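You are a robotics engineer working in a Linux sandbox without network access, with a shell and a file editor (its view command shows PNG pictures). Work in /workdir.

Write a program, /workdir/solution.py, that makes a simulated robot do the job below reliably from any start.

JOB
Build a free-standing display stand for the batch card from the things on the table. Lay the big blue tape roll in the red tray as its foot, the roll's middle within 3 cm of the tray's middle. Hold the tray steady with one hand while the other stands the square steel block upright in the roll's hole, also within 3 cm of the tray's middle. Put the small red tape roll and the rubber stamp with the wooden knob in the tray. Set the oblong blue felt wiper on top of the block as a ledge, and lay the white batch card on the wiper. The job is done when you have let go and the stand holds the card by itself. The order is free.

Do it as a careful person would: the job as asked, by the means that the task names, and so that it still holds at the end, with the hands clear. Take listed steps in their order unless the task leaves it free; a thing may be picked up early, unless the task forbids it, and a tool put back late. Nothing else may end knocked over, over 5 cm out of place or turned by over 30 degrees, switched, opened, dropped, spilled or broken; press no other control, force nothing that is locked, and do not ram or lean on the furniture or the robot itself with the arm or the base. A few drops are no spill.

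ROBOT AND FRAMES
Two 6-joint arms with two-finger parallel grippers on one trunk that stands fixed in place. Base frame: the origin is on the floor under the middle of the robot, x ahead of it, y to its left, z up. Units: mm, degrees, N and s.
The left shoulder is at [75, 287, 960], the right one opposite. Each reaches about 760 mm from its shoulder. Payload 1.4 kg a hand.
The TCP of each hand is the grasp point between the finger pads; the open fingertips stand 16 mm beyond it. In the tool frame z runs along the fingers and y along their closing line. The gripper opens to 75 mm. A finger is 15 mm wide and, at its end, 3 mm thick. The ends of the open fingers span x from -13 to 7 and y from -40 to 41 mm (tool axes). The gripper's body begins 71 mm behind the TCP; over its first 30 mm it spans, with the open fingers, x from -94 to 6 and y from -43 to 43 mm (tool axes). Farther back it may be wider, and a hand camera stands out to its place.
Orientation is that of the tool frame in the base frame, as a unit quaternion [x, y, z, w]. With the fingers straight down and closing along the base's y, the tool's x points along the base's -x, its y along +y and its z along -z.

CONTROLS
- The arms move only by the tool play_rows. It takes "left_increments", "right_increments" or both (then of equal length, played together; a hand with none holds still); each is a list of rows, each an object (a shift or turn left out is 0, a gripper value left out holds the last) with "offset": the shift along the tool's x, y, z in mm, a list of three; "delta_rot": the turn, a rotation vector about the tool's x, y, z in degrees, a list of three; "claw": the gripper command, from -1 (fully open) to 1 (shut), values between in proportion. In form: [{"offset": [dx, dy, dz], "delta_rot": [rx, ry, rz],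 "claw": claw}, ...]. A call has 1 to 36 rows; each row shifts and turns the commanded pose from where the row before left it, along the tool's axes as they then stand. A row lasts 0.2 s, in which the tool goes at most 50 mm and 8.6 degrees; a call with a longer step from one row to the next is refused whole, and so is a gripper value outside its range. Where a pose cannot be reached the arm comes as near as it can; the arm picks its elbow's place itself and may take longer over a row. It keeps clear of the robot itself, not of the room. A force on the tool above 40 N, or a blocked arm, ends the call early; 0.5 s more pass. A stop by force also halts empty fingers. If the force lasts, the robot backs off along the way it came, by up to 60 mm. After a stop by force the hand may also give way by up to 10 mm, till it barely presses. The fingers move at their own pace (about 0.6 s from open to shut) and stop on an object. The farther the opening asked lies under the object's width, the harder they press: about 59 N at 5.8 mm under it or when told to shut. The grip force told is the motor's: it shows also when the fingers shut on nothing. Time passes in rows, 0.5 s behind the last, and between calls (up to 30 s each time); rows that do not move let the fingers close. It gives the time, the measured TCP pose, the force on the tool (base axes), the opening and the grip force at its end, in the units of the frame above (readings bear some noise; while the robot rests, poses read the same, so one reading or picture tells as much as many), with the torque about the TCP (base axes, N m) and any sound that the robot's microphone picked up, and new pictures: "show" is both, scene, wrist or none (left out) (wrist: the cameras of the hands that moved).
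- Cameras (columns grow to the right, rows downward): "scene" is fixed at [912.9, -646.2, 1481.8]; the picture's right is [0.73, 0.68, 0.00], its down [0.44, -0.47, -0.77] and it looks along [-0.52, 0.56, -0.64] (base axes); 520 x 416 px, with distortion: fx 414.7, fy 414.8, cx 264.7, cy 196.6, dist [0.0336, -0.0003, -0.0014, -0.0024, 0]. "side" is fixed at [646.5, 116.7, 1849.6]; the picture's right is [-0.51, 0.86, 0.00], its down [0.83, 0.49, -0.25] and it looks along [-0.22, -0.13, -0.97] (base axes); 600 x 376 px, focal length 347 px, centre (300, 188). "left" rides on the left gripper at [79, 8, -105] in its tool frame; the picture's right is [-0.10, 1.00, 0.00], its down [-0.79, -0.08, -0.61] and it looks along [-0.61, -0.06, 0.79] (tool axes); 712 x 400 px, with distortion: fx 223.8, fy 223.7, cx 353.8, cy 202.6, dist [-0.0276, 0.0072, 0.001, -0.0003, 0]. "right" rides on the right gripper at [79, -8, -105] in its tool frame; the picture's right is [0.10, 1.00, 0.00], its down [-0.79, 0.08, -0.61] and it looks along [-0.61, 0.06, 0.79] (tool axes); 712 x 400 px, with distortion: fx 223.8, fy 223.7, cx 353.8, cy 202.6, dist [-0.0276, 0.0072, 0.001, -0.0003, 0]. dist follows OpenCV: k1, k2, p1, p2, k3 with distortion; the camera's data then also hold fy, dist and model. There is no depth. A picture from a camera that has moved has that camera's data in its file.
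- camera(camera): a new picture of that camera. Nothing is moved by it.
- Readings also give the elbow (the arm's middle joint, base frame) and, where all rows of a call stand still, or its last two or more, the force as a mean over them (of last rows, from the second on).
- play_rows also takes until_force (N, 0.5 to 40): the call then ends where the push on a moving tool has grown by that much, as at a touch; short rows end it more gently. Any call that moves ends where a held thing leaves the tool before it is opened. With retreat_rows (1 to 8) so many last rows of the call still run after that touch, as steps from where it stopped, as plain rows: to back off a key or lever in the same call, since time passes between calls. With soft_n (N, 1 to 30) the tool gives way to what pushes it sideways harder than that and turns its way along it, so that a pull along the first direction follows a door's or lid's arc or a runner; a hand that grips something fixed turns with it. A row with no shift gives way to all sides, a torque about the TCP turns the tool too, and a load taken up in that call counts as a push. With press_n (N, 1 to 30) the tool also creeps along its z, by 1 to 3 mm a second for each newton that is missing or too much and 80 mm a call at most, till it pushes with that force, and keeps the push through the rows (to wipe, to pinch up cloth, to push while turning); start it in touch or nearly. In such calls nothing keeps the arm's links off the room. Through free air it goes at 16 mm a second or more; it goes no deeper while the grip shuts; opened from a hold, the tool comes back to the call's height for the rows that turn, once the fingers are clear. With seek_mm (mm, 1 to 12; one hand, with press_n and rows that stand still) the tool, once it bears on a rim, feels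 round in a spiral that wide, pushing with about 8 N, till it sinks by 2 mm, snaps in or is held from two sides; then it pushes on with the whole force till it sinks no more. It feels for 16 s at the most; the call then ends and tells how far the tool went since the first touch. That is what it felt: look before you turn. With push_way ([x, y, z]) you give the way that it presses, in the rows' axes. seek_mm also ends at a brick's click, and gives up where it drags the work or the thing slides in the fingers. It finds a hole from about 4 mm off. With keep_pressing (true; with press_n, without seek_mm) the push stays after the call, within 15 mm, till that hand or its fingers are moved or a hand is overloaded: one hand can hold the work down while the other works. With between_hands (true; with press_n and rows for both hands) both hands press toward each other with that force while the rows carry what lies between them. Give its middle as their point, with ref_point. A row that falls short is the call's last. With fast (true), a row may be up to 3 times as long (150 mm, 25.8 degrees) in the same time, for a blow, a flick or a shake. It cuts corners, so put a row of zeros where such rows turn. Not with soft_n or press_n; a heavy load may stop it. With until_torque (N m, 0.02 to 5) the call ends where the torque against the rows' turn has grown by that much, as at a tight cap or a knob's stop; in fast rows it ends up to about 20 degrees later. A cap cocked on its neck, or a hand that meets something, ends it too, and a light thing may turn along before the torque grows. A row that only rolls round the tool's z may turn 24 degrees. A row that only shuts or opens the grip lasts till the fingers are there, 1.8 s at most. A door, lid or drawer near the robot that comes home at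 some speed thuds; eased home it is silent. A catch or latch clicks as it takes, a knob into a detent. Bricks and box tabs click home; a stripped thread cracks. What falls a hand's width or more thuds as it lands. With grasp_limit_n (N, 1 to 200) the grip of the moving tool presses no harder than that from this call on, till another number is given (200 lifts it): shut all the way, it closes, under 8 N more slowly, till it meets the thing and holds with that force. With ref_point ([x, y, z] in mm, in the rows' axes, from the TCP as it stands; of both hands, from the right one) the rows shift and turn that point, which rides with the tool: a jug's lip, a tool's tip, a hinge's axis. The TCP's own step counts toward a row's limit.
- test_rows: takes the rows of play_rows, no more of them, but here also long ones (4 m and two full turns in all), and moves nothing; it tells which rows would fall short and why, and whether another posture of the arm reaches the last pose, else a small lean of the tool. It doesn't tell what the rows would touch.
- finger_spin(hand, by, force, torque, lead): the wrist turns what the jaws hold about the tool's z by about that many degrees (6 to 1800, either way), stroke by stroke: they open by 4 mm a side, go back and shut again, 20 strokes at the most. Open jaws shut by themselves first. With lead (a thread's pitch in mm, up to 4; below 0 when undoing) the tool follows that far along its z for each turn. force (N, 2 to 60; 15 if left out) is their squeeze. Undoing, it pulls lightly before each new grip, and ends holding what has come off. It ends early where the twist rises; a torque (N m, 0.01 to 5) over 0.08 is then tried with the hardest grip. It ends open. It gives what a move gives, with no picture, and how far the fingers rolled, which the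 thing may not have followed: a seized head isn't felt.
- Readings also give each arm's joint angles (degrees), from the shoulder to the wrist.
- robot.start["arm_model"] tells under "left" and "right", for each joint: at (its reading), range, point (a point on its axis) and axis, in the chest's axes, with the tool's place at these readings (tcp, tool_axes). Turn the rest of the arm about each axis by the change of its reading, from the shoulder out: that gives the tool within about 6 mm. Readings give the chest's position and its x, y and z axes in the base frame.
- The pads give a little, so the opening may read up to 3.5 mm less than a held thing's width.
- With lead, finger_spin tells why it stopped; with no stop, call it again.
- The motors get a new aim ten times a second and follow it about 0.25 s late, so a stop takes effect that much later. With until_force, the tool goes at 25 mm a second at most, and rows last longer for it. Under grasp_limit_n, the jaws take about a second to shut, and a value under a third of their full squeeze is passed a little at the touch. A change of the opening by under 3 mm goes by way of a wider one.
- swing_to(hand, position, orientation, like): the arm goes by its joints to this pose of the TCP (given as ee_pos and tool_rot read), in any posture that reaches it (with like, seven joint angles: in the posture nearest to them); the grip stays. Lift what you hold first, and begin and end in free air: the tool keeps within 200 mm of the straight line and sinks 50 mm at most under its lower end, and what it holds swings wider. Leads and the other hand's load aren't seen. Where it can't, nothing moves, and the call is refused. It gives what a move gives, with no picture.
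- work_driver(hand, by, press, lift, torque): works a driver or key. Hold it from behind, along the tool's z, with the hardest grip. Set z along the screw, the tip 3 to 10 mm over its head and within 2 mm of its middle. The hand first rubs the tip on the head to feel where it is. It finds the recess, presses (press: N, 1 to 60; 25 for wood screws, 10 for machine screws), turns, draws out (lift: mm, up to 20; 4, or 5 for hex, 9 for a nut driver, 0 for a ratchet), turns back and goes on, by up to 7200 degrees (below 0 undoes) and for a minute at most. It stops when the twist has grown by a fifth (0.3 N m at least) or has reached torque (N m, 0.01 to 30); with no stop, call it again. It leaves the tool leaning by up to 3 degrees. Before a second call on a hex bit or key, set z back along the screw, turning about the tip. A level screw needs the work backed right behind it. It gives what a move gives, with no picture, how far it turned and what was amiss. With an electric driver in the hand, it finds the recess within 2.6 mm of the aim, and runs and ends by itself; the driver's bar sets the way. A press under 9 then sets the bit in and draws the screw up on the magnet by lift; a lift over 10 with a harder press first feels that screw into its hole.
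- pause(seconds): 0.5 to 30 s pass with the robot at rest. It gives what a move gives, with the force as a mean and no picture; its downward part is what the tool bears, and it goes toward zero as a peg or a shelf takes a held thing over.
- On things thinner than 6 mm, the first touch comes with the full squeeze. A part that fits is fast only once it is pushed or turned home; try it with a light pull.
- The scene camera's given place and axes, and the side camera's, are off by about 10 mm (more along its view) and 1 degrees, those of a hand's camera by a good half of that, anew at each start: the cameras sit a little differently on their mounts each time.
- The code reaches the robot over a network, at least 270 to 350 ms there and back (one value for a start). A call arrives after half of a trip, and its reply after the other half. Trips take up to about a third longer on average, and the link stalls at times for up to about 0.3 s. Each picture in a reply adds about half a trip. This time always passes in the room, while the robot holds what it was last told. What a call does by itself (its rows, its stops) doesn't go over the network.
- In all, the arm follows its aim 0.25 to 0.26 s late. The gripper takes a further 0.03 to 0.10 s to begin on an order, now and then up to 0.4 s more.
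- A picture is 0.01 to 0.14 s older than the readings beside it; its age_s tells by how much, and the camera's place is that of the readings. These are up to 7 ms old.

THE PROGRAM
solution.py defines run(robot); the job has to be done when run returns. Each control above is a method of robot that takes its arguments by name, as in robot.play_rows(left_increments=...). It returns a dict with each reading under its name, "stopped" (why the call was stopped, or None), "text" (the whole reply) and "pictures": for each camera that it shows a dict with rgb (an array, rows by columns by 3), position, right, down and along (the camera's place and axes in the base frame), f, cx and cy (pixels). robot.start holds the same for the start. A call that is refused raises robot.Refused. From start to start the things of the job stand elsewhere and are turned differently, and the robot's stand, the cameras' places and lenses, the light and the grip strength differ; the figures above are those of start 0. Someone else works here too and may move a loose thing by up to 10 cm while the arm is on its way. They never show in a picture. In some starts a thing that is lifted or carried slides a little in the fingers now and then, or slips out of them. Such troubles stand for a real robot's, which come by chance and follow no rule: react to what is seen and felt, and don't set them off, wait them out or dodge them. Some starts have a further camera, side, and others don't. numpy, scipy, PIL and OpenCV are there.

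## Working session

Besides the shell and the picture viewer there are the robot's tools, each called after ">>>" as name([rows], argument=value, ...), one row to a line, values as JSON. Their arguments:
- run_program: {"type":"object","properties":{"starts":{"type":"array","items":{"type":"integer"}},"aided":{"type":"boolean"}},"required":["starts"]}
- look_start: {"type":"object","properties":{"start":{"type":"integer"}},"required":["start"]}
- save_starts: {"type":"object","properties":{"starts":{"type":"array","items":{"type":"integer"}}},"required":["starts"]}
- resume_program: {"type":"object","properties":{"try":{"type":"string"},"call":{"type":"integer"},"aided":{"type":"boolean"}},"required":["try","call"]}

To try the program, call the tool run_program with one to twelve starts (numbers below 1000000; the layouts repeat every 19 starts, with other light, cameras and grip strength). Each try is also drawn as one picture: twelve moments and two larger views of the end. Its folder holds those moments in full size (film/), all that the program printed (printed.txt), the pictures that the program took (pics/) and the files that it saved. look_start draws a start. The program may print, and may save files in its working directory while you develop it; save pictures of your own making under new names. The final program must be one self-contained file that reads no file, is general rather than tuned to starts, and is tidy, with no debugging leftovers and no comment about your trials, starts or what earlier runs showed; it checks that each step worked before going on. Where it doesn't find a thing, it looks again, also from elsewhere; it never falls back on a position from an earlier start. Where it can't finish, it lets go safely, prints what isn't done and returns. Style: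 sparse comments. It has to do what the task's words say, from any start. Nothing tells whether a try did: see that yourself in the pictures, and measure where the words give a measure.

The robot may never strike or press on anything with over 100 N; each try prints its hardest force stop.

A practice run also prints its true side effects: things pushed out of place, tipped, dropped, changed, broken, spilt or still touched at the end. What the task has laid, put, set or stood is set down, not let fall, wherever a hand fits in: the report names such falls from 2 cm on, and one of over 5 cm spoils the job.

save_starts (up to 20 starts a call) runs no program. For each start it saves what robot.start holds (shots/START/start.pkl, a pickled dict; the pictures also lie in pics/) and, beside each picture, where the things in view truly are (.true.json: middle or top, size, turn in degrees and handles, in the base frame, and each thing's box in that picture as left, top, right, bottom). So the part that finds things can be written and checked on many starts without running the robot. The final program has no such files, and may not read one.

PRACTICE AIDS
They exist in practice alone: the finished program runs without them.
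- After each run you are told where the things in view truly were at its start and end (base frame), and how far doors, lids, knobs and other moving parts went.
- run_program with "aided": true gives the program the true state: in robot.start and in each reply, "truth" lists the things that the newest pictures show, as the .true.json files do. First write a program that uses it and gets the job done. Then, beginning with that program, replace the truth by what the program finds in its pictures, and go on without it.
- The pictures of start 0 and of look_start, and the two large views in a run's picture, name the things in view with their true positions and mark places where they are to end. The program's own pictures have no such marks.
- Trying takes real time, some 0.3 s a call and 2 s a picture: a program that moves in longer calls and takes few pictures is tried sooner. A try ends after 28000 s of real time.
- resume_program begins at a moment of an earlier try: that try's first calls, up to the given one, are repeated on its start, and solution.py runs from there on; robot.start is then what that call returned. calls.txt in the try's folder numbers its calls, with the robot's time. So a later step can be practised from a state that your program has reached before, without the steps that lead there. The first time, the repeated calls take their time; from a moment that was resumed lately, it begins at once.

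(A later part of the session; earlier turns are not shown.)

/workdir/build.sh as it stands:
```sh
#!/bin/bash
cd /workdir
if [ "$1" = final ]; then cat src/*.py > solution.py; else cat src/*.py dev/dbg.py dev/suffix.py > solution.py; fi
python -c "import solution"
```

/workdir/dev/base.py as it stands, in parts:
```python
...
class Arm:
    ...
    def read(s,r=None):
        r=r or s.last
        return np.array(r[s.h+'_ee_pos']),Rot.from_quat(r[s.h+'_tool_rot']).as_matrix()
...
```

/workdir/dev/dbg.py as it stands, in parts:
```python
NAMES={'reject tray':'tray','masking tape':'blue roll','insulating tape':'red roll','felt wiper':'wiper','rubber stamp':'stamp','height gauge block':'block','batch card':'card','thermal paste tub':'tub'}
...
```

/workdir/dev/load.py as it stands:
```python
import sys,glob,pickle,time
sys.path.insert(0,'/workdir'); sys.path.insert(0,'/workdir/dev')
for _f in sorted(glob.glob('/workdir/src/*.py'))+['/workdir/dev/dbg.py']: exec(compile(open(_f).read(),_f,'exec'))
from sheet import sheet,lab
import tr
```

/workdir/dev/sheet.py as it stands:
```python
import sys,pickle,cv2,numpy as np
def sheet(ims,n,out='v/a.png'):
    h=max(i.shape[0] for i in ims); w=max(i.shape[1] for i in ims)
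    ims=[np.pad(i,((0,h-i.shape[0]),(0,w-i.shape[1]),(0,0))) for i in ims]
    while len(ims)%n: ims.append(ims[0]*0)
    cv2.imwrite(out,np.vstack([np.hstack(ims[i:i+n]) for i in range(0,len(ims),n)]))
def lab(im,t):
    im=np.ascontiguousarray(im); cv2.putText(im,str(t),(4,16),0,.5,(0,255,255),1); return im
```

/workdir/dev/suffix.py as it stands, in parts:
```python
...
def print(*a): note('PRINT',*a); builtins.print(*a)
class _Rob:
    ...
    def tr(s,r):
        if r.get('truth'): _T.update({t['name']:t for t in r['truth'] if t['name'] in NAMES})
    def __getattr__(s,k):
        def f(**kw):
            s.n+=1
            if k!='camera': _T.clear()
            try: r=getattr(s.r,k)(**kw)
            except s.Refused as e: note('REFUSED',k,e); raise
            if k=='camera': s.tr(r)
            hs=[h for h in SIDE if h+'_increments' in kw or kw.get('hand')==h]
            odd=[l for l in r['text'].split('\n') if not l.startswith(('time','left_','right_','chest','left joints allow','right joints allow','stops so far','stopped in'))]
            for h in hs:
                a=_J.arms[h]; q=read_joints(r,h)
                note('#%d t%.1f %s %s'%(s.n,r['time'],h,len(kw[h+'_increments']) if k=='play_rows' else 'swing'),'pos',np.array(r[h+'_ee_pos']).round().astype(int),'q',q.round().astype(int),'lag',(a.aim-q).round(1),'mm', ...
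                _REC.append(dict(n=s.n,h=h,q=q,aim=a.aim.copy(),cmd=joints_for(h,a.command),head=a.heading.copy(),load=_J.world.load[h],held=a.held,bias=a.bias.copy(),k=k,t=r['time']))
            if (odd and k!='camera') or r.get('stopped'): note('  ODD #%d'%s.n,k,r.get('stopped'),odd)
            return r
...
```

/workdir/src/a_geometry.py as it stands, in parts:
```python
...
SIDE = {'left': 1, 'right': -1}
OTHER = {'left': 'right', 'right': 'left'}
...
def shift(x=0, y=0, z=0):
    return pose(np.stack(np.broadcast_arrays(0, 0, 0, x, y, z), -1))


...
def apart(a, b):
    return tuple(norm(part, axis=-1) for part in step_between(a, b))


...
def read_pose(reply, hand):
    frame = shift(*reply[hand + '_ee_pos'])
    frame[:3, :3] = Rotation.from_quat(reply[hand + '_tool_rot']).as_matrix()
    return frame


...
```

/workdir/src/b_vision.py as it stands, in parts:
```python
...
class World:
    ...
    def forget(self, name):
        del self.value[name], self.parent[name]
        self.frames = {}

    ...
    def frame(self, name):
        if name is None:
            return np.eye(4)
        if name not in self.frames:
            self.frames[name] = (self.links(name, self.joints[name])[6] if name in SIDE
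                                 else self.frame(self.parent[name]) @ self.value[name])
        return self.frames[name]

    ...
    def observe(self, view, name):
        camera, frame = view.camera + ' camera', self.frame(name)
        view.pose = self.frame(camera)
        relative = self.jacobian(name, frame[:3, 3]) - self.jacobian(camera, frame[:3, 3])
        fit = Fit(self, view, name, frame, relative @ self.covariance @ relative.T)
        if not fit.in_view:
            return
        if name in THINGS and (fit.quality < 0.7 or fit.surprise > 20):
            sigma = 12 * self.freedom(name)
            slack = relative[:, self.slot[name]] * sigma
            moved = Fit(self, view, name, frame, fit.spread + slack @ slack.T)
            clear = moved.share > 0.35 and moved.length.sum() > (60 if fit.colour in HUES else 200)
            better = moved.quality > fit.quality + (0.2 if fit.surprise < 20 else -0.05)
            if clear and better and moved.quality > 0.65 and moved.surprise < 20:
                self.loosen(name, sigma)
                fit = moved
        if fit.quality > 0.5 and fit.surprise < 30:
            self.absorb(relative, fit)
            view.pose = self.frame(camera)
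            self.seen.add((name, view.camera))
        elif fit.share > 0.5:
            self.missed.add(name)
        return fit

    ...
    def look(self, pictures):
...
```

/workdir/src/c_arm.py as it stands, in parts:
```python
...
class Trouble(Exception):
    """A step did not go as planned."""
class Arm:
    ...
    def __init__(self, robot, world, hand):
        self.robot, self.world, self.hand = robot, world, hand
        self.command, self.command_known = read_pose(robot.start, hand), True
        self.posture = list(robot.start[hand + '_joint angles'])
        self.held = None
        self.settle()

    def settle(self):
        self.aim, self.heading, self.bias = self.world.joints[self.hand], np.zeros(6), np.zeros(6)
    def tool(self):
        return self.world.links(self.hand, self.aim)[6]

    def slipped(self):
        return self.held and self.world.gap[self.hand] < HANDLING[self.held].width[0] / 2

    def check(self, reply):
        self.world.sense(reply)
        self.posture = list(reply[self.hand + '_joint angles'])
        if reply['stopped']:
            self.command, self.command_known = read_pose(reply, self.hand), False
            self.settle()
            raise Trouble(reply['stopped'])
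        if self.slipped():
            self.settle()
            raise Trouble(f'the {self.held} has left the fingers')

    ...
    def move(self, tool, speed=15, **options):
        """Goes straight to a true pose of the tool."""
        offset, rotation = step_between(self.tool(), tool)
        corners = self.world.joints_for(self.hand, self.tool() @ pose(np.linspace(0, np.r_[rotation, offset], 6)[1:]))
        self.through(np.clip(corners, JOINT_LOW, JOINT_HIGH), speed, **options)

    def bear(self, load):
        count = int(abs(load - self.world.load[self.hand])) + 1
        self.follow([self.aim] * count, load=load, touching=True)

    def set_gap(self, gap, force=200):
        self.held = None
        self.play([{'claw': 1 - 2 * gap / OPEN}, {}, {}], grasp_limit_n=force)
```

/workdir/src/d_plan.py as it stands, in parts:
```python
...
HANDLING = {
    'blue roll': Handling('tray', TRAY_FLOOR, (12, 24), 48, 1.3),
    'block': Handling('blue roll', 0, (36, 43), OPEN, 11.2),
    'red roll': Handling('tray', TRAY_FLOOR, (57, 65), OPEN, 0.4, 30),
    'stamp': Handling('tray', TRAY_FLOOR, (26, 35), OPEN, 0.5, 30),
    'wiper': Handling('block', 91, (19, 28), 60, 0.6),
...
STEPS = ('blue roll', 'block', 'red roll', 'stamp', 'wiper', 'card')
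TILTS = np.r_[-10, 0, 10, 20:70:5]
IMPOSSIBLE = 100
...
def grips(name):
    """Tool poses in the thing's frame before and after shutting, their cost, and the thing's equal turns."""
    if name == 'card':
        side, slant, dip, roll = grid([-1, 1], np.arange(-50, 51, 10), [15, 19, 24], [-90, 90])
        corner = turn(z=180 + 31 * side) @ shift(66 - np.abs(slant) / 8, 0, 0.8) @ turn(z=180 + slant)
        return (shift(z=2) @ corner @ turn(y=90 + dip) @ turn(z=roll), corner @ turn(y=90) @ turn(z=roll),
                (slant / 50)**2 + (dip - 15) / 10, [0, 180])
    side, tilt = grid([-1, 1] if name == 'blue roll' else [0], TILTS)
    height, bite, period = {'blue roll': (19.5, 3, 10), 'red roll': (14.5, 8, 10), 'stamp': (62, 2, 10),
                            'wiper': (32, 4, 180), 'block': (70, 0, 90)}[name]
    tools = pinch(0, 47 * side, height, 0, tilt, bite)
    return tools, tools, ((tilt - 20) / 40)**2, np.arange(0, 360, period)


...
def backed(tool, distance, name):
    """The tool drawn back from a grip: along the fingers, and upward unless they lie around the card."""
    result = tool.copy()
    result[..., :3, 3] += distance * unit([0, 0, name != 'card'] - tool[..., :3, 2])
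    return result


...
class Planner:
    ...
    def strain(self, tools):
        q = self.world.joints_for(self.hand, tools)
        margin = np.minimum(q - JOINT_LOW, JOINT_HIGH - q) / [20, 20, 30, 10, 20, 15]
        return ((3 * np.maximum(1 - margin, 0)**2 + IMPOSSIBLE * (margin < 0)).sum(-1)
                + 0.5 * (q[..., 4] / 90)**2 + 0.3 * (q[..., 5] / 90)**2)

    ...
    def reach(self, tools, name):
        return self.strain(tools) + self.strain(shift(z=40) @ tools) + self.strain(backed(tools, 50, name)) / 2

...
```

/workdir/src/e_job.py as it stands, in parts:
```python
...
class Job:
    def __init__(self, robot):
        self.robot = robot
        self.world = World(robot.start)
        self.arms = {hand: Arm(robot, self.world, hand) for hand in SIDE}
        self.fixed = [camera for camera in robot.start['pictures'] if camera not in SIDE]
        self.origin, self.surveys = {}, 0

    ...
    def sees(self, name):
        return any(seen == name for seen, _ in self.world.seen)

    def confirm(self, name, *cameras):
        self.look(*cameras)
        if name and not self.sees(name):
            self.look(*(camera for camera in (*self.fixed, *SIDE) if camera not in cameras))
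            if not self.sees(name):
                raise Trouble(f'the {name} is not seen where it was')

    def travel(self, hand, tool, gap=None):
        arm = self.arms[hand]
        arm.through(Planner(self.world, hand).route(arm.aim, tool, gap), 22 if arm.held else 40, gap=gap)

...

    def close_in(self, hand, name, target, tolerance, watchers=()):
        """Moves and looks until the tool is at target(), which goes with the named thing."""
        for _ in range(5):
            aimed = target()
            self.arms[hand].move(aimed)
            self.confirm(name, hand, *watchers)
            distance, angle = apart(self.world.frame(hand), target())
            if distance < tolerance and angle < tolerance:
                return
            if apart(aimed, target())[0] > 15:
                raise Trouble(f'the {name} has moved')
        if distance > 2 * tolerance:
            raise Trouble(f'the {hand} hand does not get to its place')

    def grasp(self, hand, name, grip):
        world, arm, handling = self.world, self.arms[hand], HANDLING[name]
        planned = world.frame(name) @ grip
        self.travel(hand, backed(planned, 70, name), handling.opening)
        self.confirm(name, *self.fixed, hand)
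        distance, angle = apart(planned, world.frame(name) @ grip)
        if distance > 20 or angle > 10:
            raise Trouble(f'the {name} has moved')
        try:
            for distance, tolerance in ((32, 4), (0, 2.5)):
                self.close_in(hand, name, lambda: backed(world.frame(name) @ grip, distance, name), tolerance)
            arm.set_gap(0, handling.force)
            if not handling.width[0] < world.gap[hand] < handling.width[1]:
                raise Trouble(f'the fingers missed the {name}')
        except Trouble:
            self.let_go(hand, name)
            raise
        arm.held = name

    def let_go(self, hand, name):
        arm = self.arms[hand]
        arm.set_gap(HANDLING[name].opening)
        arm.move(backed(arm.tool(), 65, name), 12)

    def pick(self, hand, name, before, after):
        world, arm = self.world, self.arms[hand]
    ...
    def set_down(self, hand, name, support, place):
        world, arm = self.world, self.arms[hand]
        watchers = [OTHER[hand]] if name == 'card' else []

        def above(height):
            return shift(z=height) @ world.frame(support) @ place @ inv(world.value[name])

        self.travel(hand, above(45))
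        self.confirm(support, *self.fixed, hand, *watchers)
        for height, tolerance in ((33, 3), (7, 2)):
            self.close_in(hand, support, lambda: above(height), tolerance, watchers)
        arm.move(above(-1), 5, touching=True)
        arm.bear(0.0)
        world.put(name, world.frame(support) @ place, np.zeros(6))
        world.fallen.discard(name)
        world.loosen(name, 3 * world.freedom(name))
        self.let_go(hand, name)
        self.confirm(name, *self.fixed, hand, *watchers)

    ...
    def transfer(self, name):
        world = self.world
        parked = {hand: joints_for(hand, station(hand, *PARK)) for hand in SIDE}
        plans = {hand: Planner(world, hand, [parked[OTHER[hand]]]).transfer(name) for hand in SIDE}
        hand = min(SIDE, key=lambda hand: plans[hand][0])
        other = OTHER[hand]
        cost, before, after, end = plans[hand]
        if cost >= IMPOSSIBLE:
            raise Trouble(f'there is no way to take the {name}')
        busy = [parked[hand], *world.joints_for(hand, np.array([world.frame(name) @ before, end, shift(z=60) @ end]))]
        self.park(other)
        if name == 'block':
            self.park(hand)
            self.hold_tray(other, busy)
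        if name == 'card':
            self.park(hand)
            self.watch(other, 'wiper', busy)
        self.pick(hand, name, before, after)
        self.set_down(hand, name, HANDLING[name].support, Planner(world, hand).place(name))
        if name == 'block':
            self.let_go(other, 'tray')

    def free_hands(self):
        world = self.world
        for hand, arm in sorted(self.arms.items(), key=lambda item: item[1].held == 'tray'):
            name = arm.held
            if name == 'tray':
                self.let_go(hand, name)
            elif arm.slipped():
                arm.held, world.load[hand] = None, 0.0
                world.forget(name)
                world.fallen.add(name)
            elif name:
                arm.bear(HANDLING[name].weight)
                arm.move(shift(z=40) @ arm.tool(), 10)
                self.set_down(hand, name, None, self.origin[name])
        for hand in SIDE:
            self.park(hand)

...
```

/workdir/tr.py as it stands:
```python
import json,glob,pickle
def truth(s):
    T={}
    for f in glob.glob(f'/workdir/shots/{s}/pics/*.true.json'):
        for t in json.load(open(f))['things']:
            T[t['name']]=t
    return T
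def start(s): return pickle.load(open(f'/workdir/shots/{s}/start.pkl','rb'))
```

```bash
cd /workdir && nproc && python dev/t2.py $(seq 0 18) > /tmp/t2.txt 2>&1; awk '/^[0-9]/{s=$1} /^  /{c=substr($0,13,6)+0; if(c>6) print s,$0}' /tmp/t2.txt
```

```text
2
3   block      14.9 tilt 40 [-19.  52.  65.  24.  11. -13.] r0.0 a14.6 -> [-40.  37.  90.  12.  -1.   1.] r0.0 a0.0 [0. 0.] 0.1s
11   block      19.9 tilt 65 [-20.  72.  38.  24.  53. -38.] r3.0 a15.1 -> [-40.  37. 109. -27.  31. -16.] r0.2 a0.3 [-0. -0.] 0.1s
14   red roll   39.7 tilt 55 [10. 73. 45.  7. -2.  2.] r0.4 a22.9 -> [-37.  65.  61.  -1.   6.  -4.] r0.0 a15.6 [108. -13.] 0.2s
```

```bash
cd /workdir && cat > dev/sub.py <<'E'
def sub(f,a,b):
    f='/workdir/src/'+{'a':'a_geometry','b':'b_vision','c':'c_arm','d':'d_plan','e':'e_job'}[f]+'.py' if len(f)==1 else f
    s=open(f).read(); assert s.count(a)==1,(f,a,s.count(a)); open(f,'w').write(s.replace(a,b))
E
python - <<'E'
exec(open('/workdir/dev/sub.py').read())
sub('d',"TILTS = np.r_[-10, 0, 10, 20:70:5]","TILTS = np.r_[-10, 0, 10, 20:50:5, 48, 51, 55, 60, 65]")
sub('d',"""    height, bite, period = {'blue roll': (19.5, 3, 10), 'red roll': (14.5, 8, 10), 'stamp': (62, 2, 10),
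                            'wiper': (32, 4, 180), 'block': (70, 0, 90)}[name]""",
"""    height, bite, period = {'blue roll': (19.5, 3, 10), 'red roll': (np.interp(tilt, [30, 55], [14.5, 20]), 8, 10),
                            'stamp': (62, 2, 10), 'wiper': (32, 4, 180), 'block': (70, 0, 90)}[name]""")
sub('d',"""        return self.strain(tools) + self.strain(shift(z=40) @ tools) + self.strain(backed(tools, 50, name)) / 2""",
"""        return (self.strain(tools) + np.minimum(self.strain(shift(z=40) @ tools), 12)
                + self.strain(backed(tools, 50, name)) / 2)""")
# stops
sub('c',"""        self.held = None
        self.settle()

    def settle""","""        self.held = self.around = self.partner = None
        self.settle()

    def settle""")
sub('c',"""            self.command, self.command_known = read_pose(reply, self.hand), False
            self.settle()
            raise""","""            for arm in (self, self.partner):
                arm.command, arm.command_known = read_pose(reply, arm.hand), False
                arm.settle()
            raise""")
sub('e',"""        self.fixed = [""","""        for hand, arm in self.arms.items():
            arm.partner = self.arms[OTHER[hand]]
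        self.fixed = [""")
sub('e',"""        self.look(*cameras)
        if name and not self.sees(name):
            self.look(*(camera for camera in (*self.fixed, *SIDE) if camera not in cameras))
            if not self.sees(name):
                raise""","""        self.look(*cameras)
        if name and not self.sees(name):
            missed = self.world.missed
            self.look(*(camera for camera in (*self.fixed, *SIDE) if camera not in cameras))
            if not self.sees(name) and name in missed | self.world.missed:
                raise""")
sub('b',"elif fit.share > 0.5:","elif fit.share > 0.4 and (fit.quality < 0.4 or fit.surprise > 30):")
sub('e',"""    def close_in(self, hand, name, target, tolerance, watchers=()):""","""    def close_in(self, hand, name, target, across, upward, watchers=()):""")
sub('e',"""            distance, angle = apart(self.world.frame(hand), target())
            if distance < tolerance and angle < tolerance:
                return
            if apart(aimed, target())[0] > 15:
                raise Trouble(f'the {name} has moved')
        if distance > 2 * tolerance:
""","""            miss = norm((self.world.frame(hand) - target())[:3, 3] / [across, across, upward])
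            if miss < 1 and apart(self.world.frame(hand), target())[1] < across:
                return
            if apart(aimed, target())[0] > 15:
                raise Trouble(f'the {name} has moved')
        if miss > 2:
""")
sub('e',"""        self.confirm(name, *self.fixed, hand)
        distance""","""        self.confirm(name, hand)
        distance""")
sub('e',"""        try:
            for distance, tolerance in ((32, 4), (0, 2.5)):
                self.close_in(hand, name, lambda: backed(world.frame(name) @ grip, distance, name), tolerance)
            arm.set_gap(0, handling.force)
            if not handling.width[0] < world.gap[hand] < handling.width[1]:
                raise Trouble(f'the fingers missed the {name}')
        except Trouble:
            self.let_go(hand, name)
            raise
        arm.held = name

    def let_go(self, hand, name):
        arm = self.arms[hand]
        arm.set_gap(HANDLING[name].opening)
        arm.move(backed(arm.tool(), 65, name), 12)
""","""        arm.around = name
        for distance, tolerance in ((32, 4), (0, 2.5)):
            self.close_in(hand, name, lambda: backed(world.frame(name) @ grip, distance, name), tolerance, tolerance)
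        arm.set_gap(0, handling.force)
        if not handling.width[0] < world.gap[hand] < handling.width[1]:
            raise Trouble(f'the fingers missed the {name}')
        arm.held = name

    def let_go(self, hand):
        arm = self.arms[hand]
        arm.set_gap(HANDLING[arm.around].opening)
        arm.move(backed(arm.tool(), 65, arm.around), 12)
        arm.around = None
""")
sub('e',"""        self.confirm(support, *self.fixed, hand, *watchers)
        for height, tolerance in ((33, 3), (7, 2)):
            self.close_in(hand, support, lambda: above(height), tolerance, watchers)
        arm.move(above(-1), 5, touching=True)
        arm.bear(0.0)
""","""        self.confirm(support, hand, *watchers)
        for height, across, upward in ((36, 3, 10), (8, 2.2, 7)):
            self.close_in(hand, support, lambda: above(height), across, upward, watchers)
        arm.move(above(-1), 5, touching=True)
        arm.bear(0.0)
        if (world.frame(hand) - above(0))[2, 3] > 12:
            raise Trouble(f'the {name} does not go down to its place')
""")
sub('e',"""        self.let_go(hand, name)
        self.confirm(name, *self.fixed""","""        self.let_go(hand)
        self.confirm(name, *self.fixed""")
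sub('e',"self.let_go(other, 'tray')","self.let_go(other)")
sub('e',"""            if name == 'tray':
                self.let_go(hand, name)
            elif arm.slipped():
                arm.held, world.load[hand] = None, 0.0
                world.forget(name)
                world.fallen.add(name)
            elif name:
""","""            if arm.around and name in (None, 'tray'):
                self.let_go(hand)
            elif arm.slipped():
                arm.held, arm.around, world.load[hand] = None, None, 0.0
                world.forget(name)
                world.fallen.add(name)
            elif name:
""")
sub('e',"self.travel(hand, above(45))","self.travel(hand, above(48))")
sub('/workdir/dev/suffix.py',"""'gap',r[h+'_finger_gap'])""","""'gap',r[h+'_finger_gap'],r[h+'_grip_force'])""")
E
./build.sh && python dev/t2.py 3 11 14 | awk '/^[0-9]/{s=$1} /^  /{c=substr($0,13,6)+0; if(c>6) print s,$0}'
```

```text
3   block      14.9 tilt 40 [-19.  52.  65.  24.  11. -13.] r0.0 a14.6 -> [-40.  37.  90.  12.  -1.   1.] r0.0 a0.0 [0. 0.] 0.1s
11   block      19.9 tilt 65 [-20.  72.  38.  24.  53. -38.] r3.0 a15.1 -> [-40.  37. 109. -27.  31. -16.] r0.2 a0.3 [-0. -0.] 0.1s
```

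```bash
cd /workdir && python dev/t2.py 14; python - <<'E'
exec(open('/workdir/dev/load.py').read())
P={}
for s in range(19):
    for t in tr.truth(s).values():
        if t['name'] in NAMES: P.setdefault(NAMES[t['name']],[]).append(np.round(t['centre'][:2]).astype(int).tolist())
for k,v in P.items(): print(k,' '.join('%d,%d'%tuple(p) for p in v))
E
```

```text
14
  blue roll   0.9 tilt 45 [-5. 51. 82.  2.  1. -1.] r0.0 a0.0 -> [ 30.  67.  48.  28. -27.  31.] r0.5 a0.1 [ 0. -0.] 0.1s
  block       0.6 tilt 48 [ -1.  44.  85.   5. -15.  14.] r0.1 a0.0 -> [-27.  59.  56.  17.   1.  -1.] r0.0 a0.0 [-0.  0.] 0.1s
  hold        0.2 tilt 25 [ 19.  55.  61.  42. -12.  26.] [163. -32.]
  red roll    6.0 tilt 51 [10. 78. 31. 20. -2.  2.] r4.1 a0.8 -> [-37.  67.  53.   9.   5.  -4.] r0.0 a0.5 [108. -13.] 0.1s
  stamp       1.0 tilt 60 [-22.  20. 139. -39.  -1.   1.] r0.0 a0.0 -> [38. 65. 54.  1. -7.  4.] r0.0 a0.0 [-96. -39.] 0.1s
  wiper       1.2 tilt 51 [ 11.  25. 129. -20. -25.  23.] r0.1 a0.0 -> [28. 56. 50. 23.  1. -1.] r0.5 a0.0 [0. 0.] 0.1s
  card        2.1 tilt 71 [ 29.  48. 111. -10. -68. -33.] r0.8 a0.0 -> [-15.  50. 112. -72. -19. -90.] r0.8 a0.0 [0. 0.] 0.1s
blue roll 611,-241 664,-271 582,-204 555,-407 538,-339 611,-291 558,-415 555,-348 586,-395 611,-321 521,-396 591,-411 673,-347 581,-288 647,-306 547,-291 625,-349 603,-314 624,-301
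tray 560,13 526,3 557,23 465,-44 479,30 616,-25 475,-152 518,-149 542,-71 604,-62 543,-87 520,7 589,-141 543,-65 634,12 505,-70 580,76 552,-106 600,-39
block 588,223 645,343 659,215 624,128 526,283 592,218 503,50 473,24 619,189 555,315 506,134 699,186 676,105 605,232 632,258 547,230 669,240 628,138 643,233
red roll 644,359 730,404 584,295 540,291 510,397 530,341 519,300 631,274 561,421 690,389 650,302 609,409 715,231 605,462 745,415 467,436 663,386 663,312 611,390
stamp 483,-458 562,-434 537,-365 527,-506 413,-453 540,-493 439,-477 415,-504 421,-436 453,-511 383,-571 446,-426 469,-570 557,-434 468,-465 512,-393 541,-472 561,-534 652,-442
wiper 423,-301 505,-271 464,-203 380,-351 397,-305 483,-320 398,-371 379,-345 445,-299 441,-320 379,-351 489,-213 536,-342 454,-216 496,-271 393,-278 493,-283 444,-336 485,-276
card 460,290 510,290 460,290 410,190 410,290 460,240 410,190 410,190 460,240 460,240 410,190 460,240 510,190 460,290 510,290 410,290 510,290 460,190 510,240
tub 460,290 510,290 460,290 410,190 410,290 460,240 410,190 410,190 460,240 460,240 410,190 460,240 510,190 460,290 510,290 410,290 510,290 460,190 510,240
```

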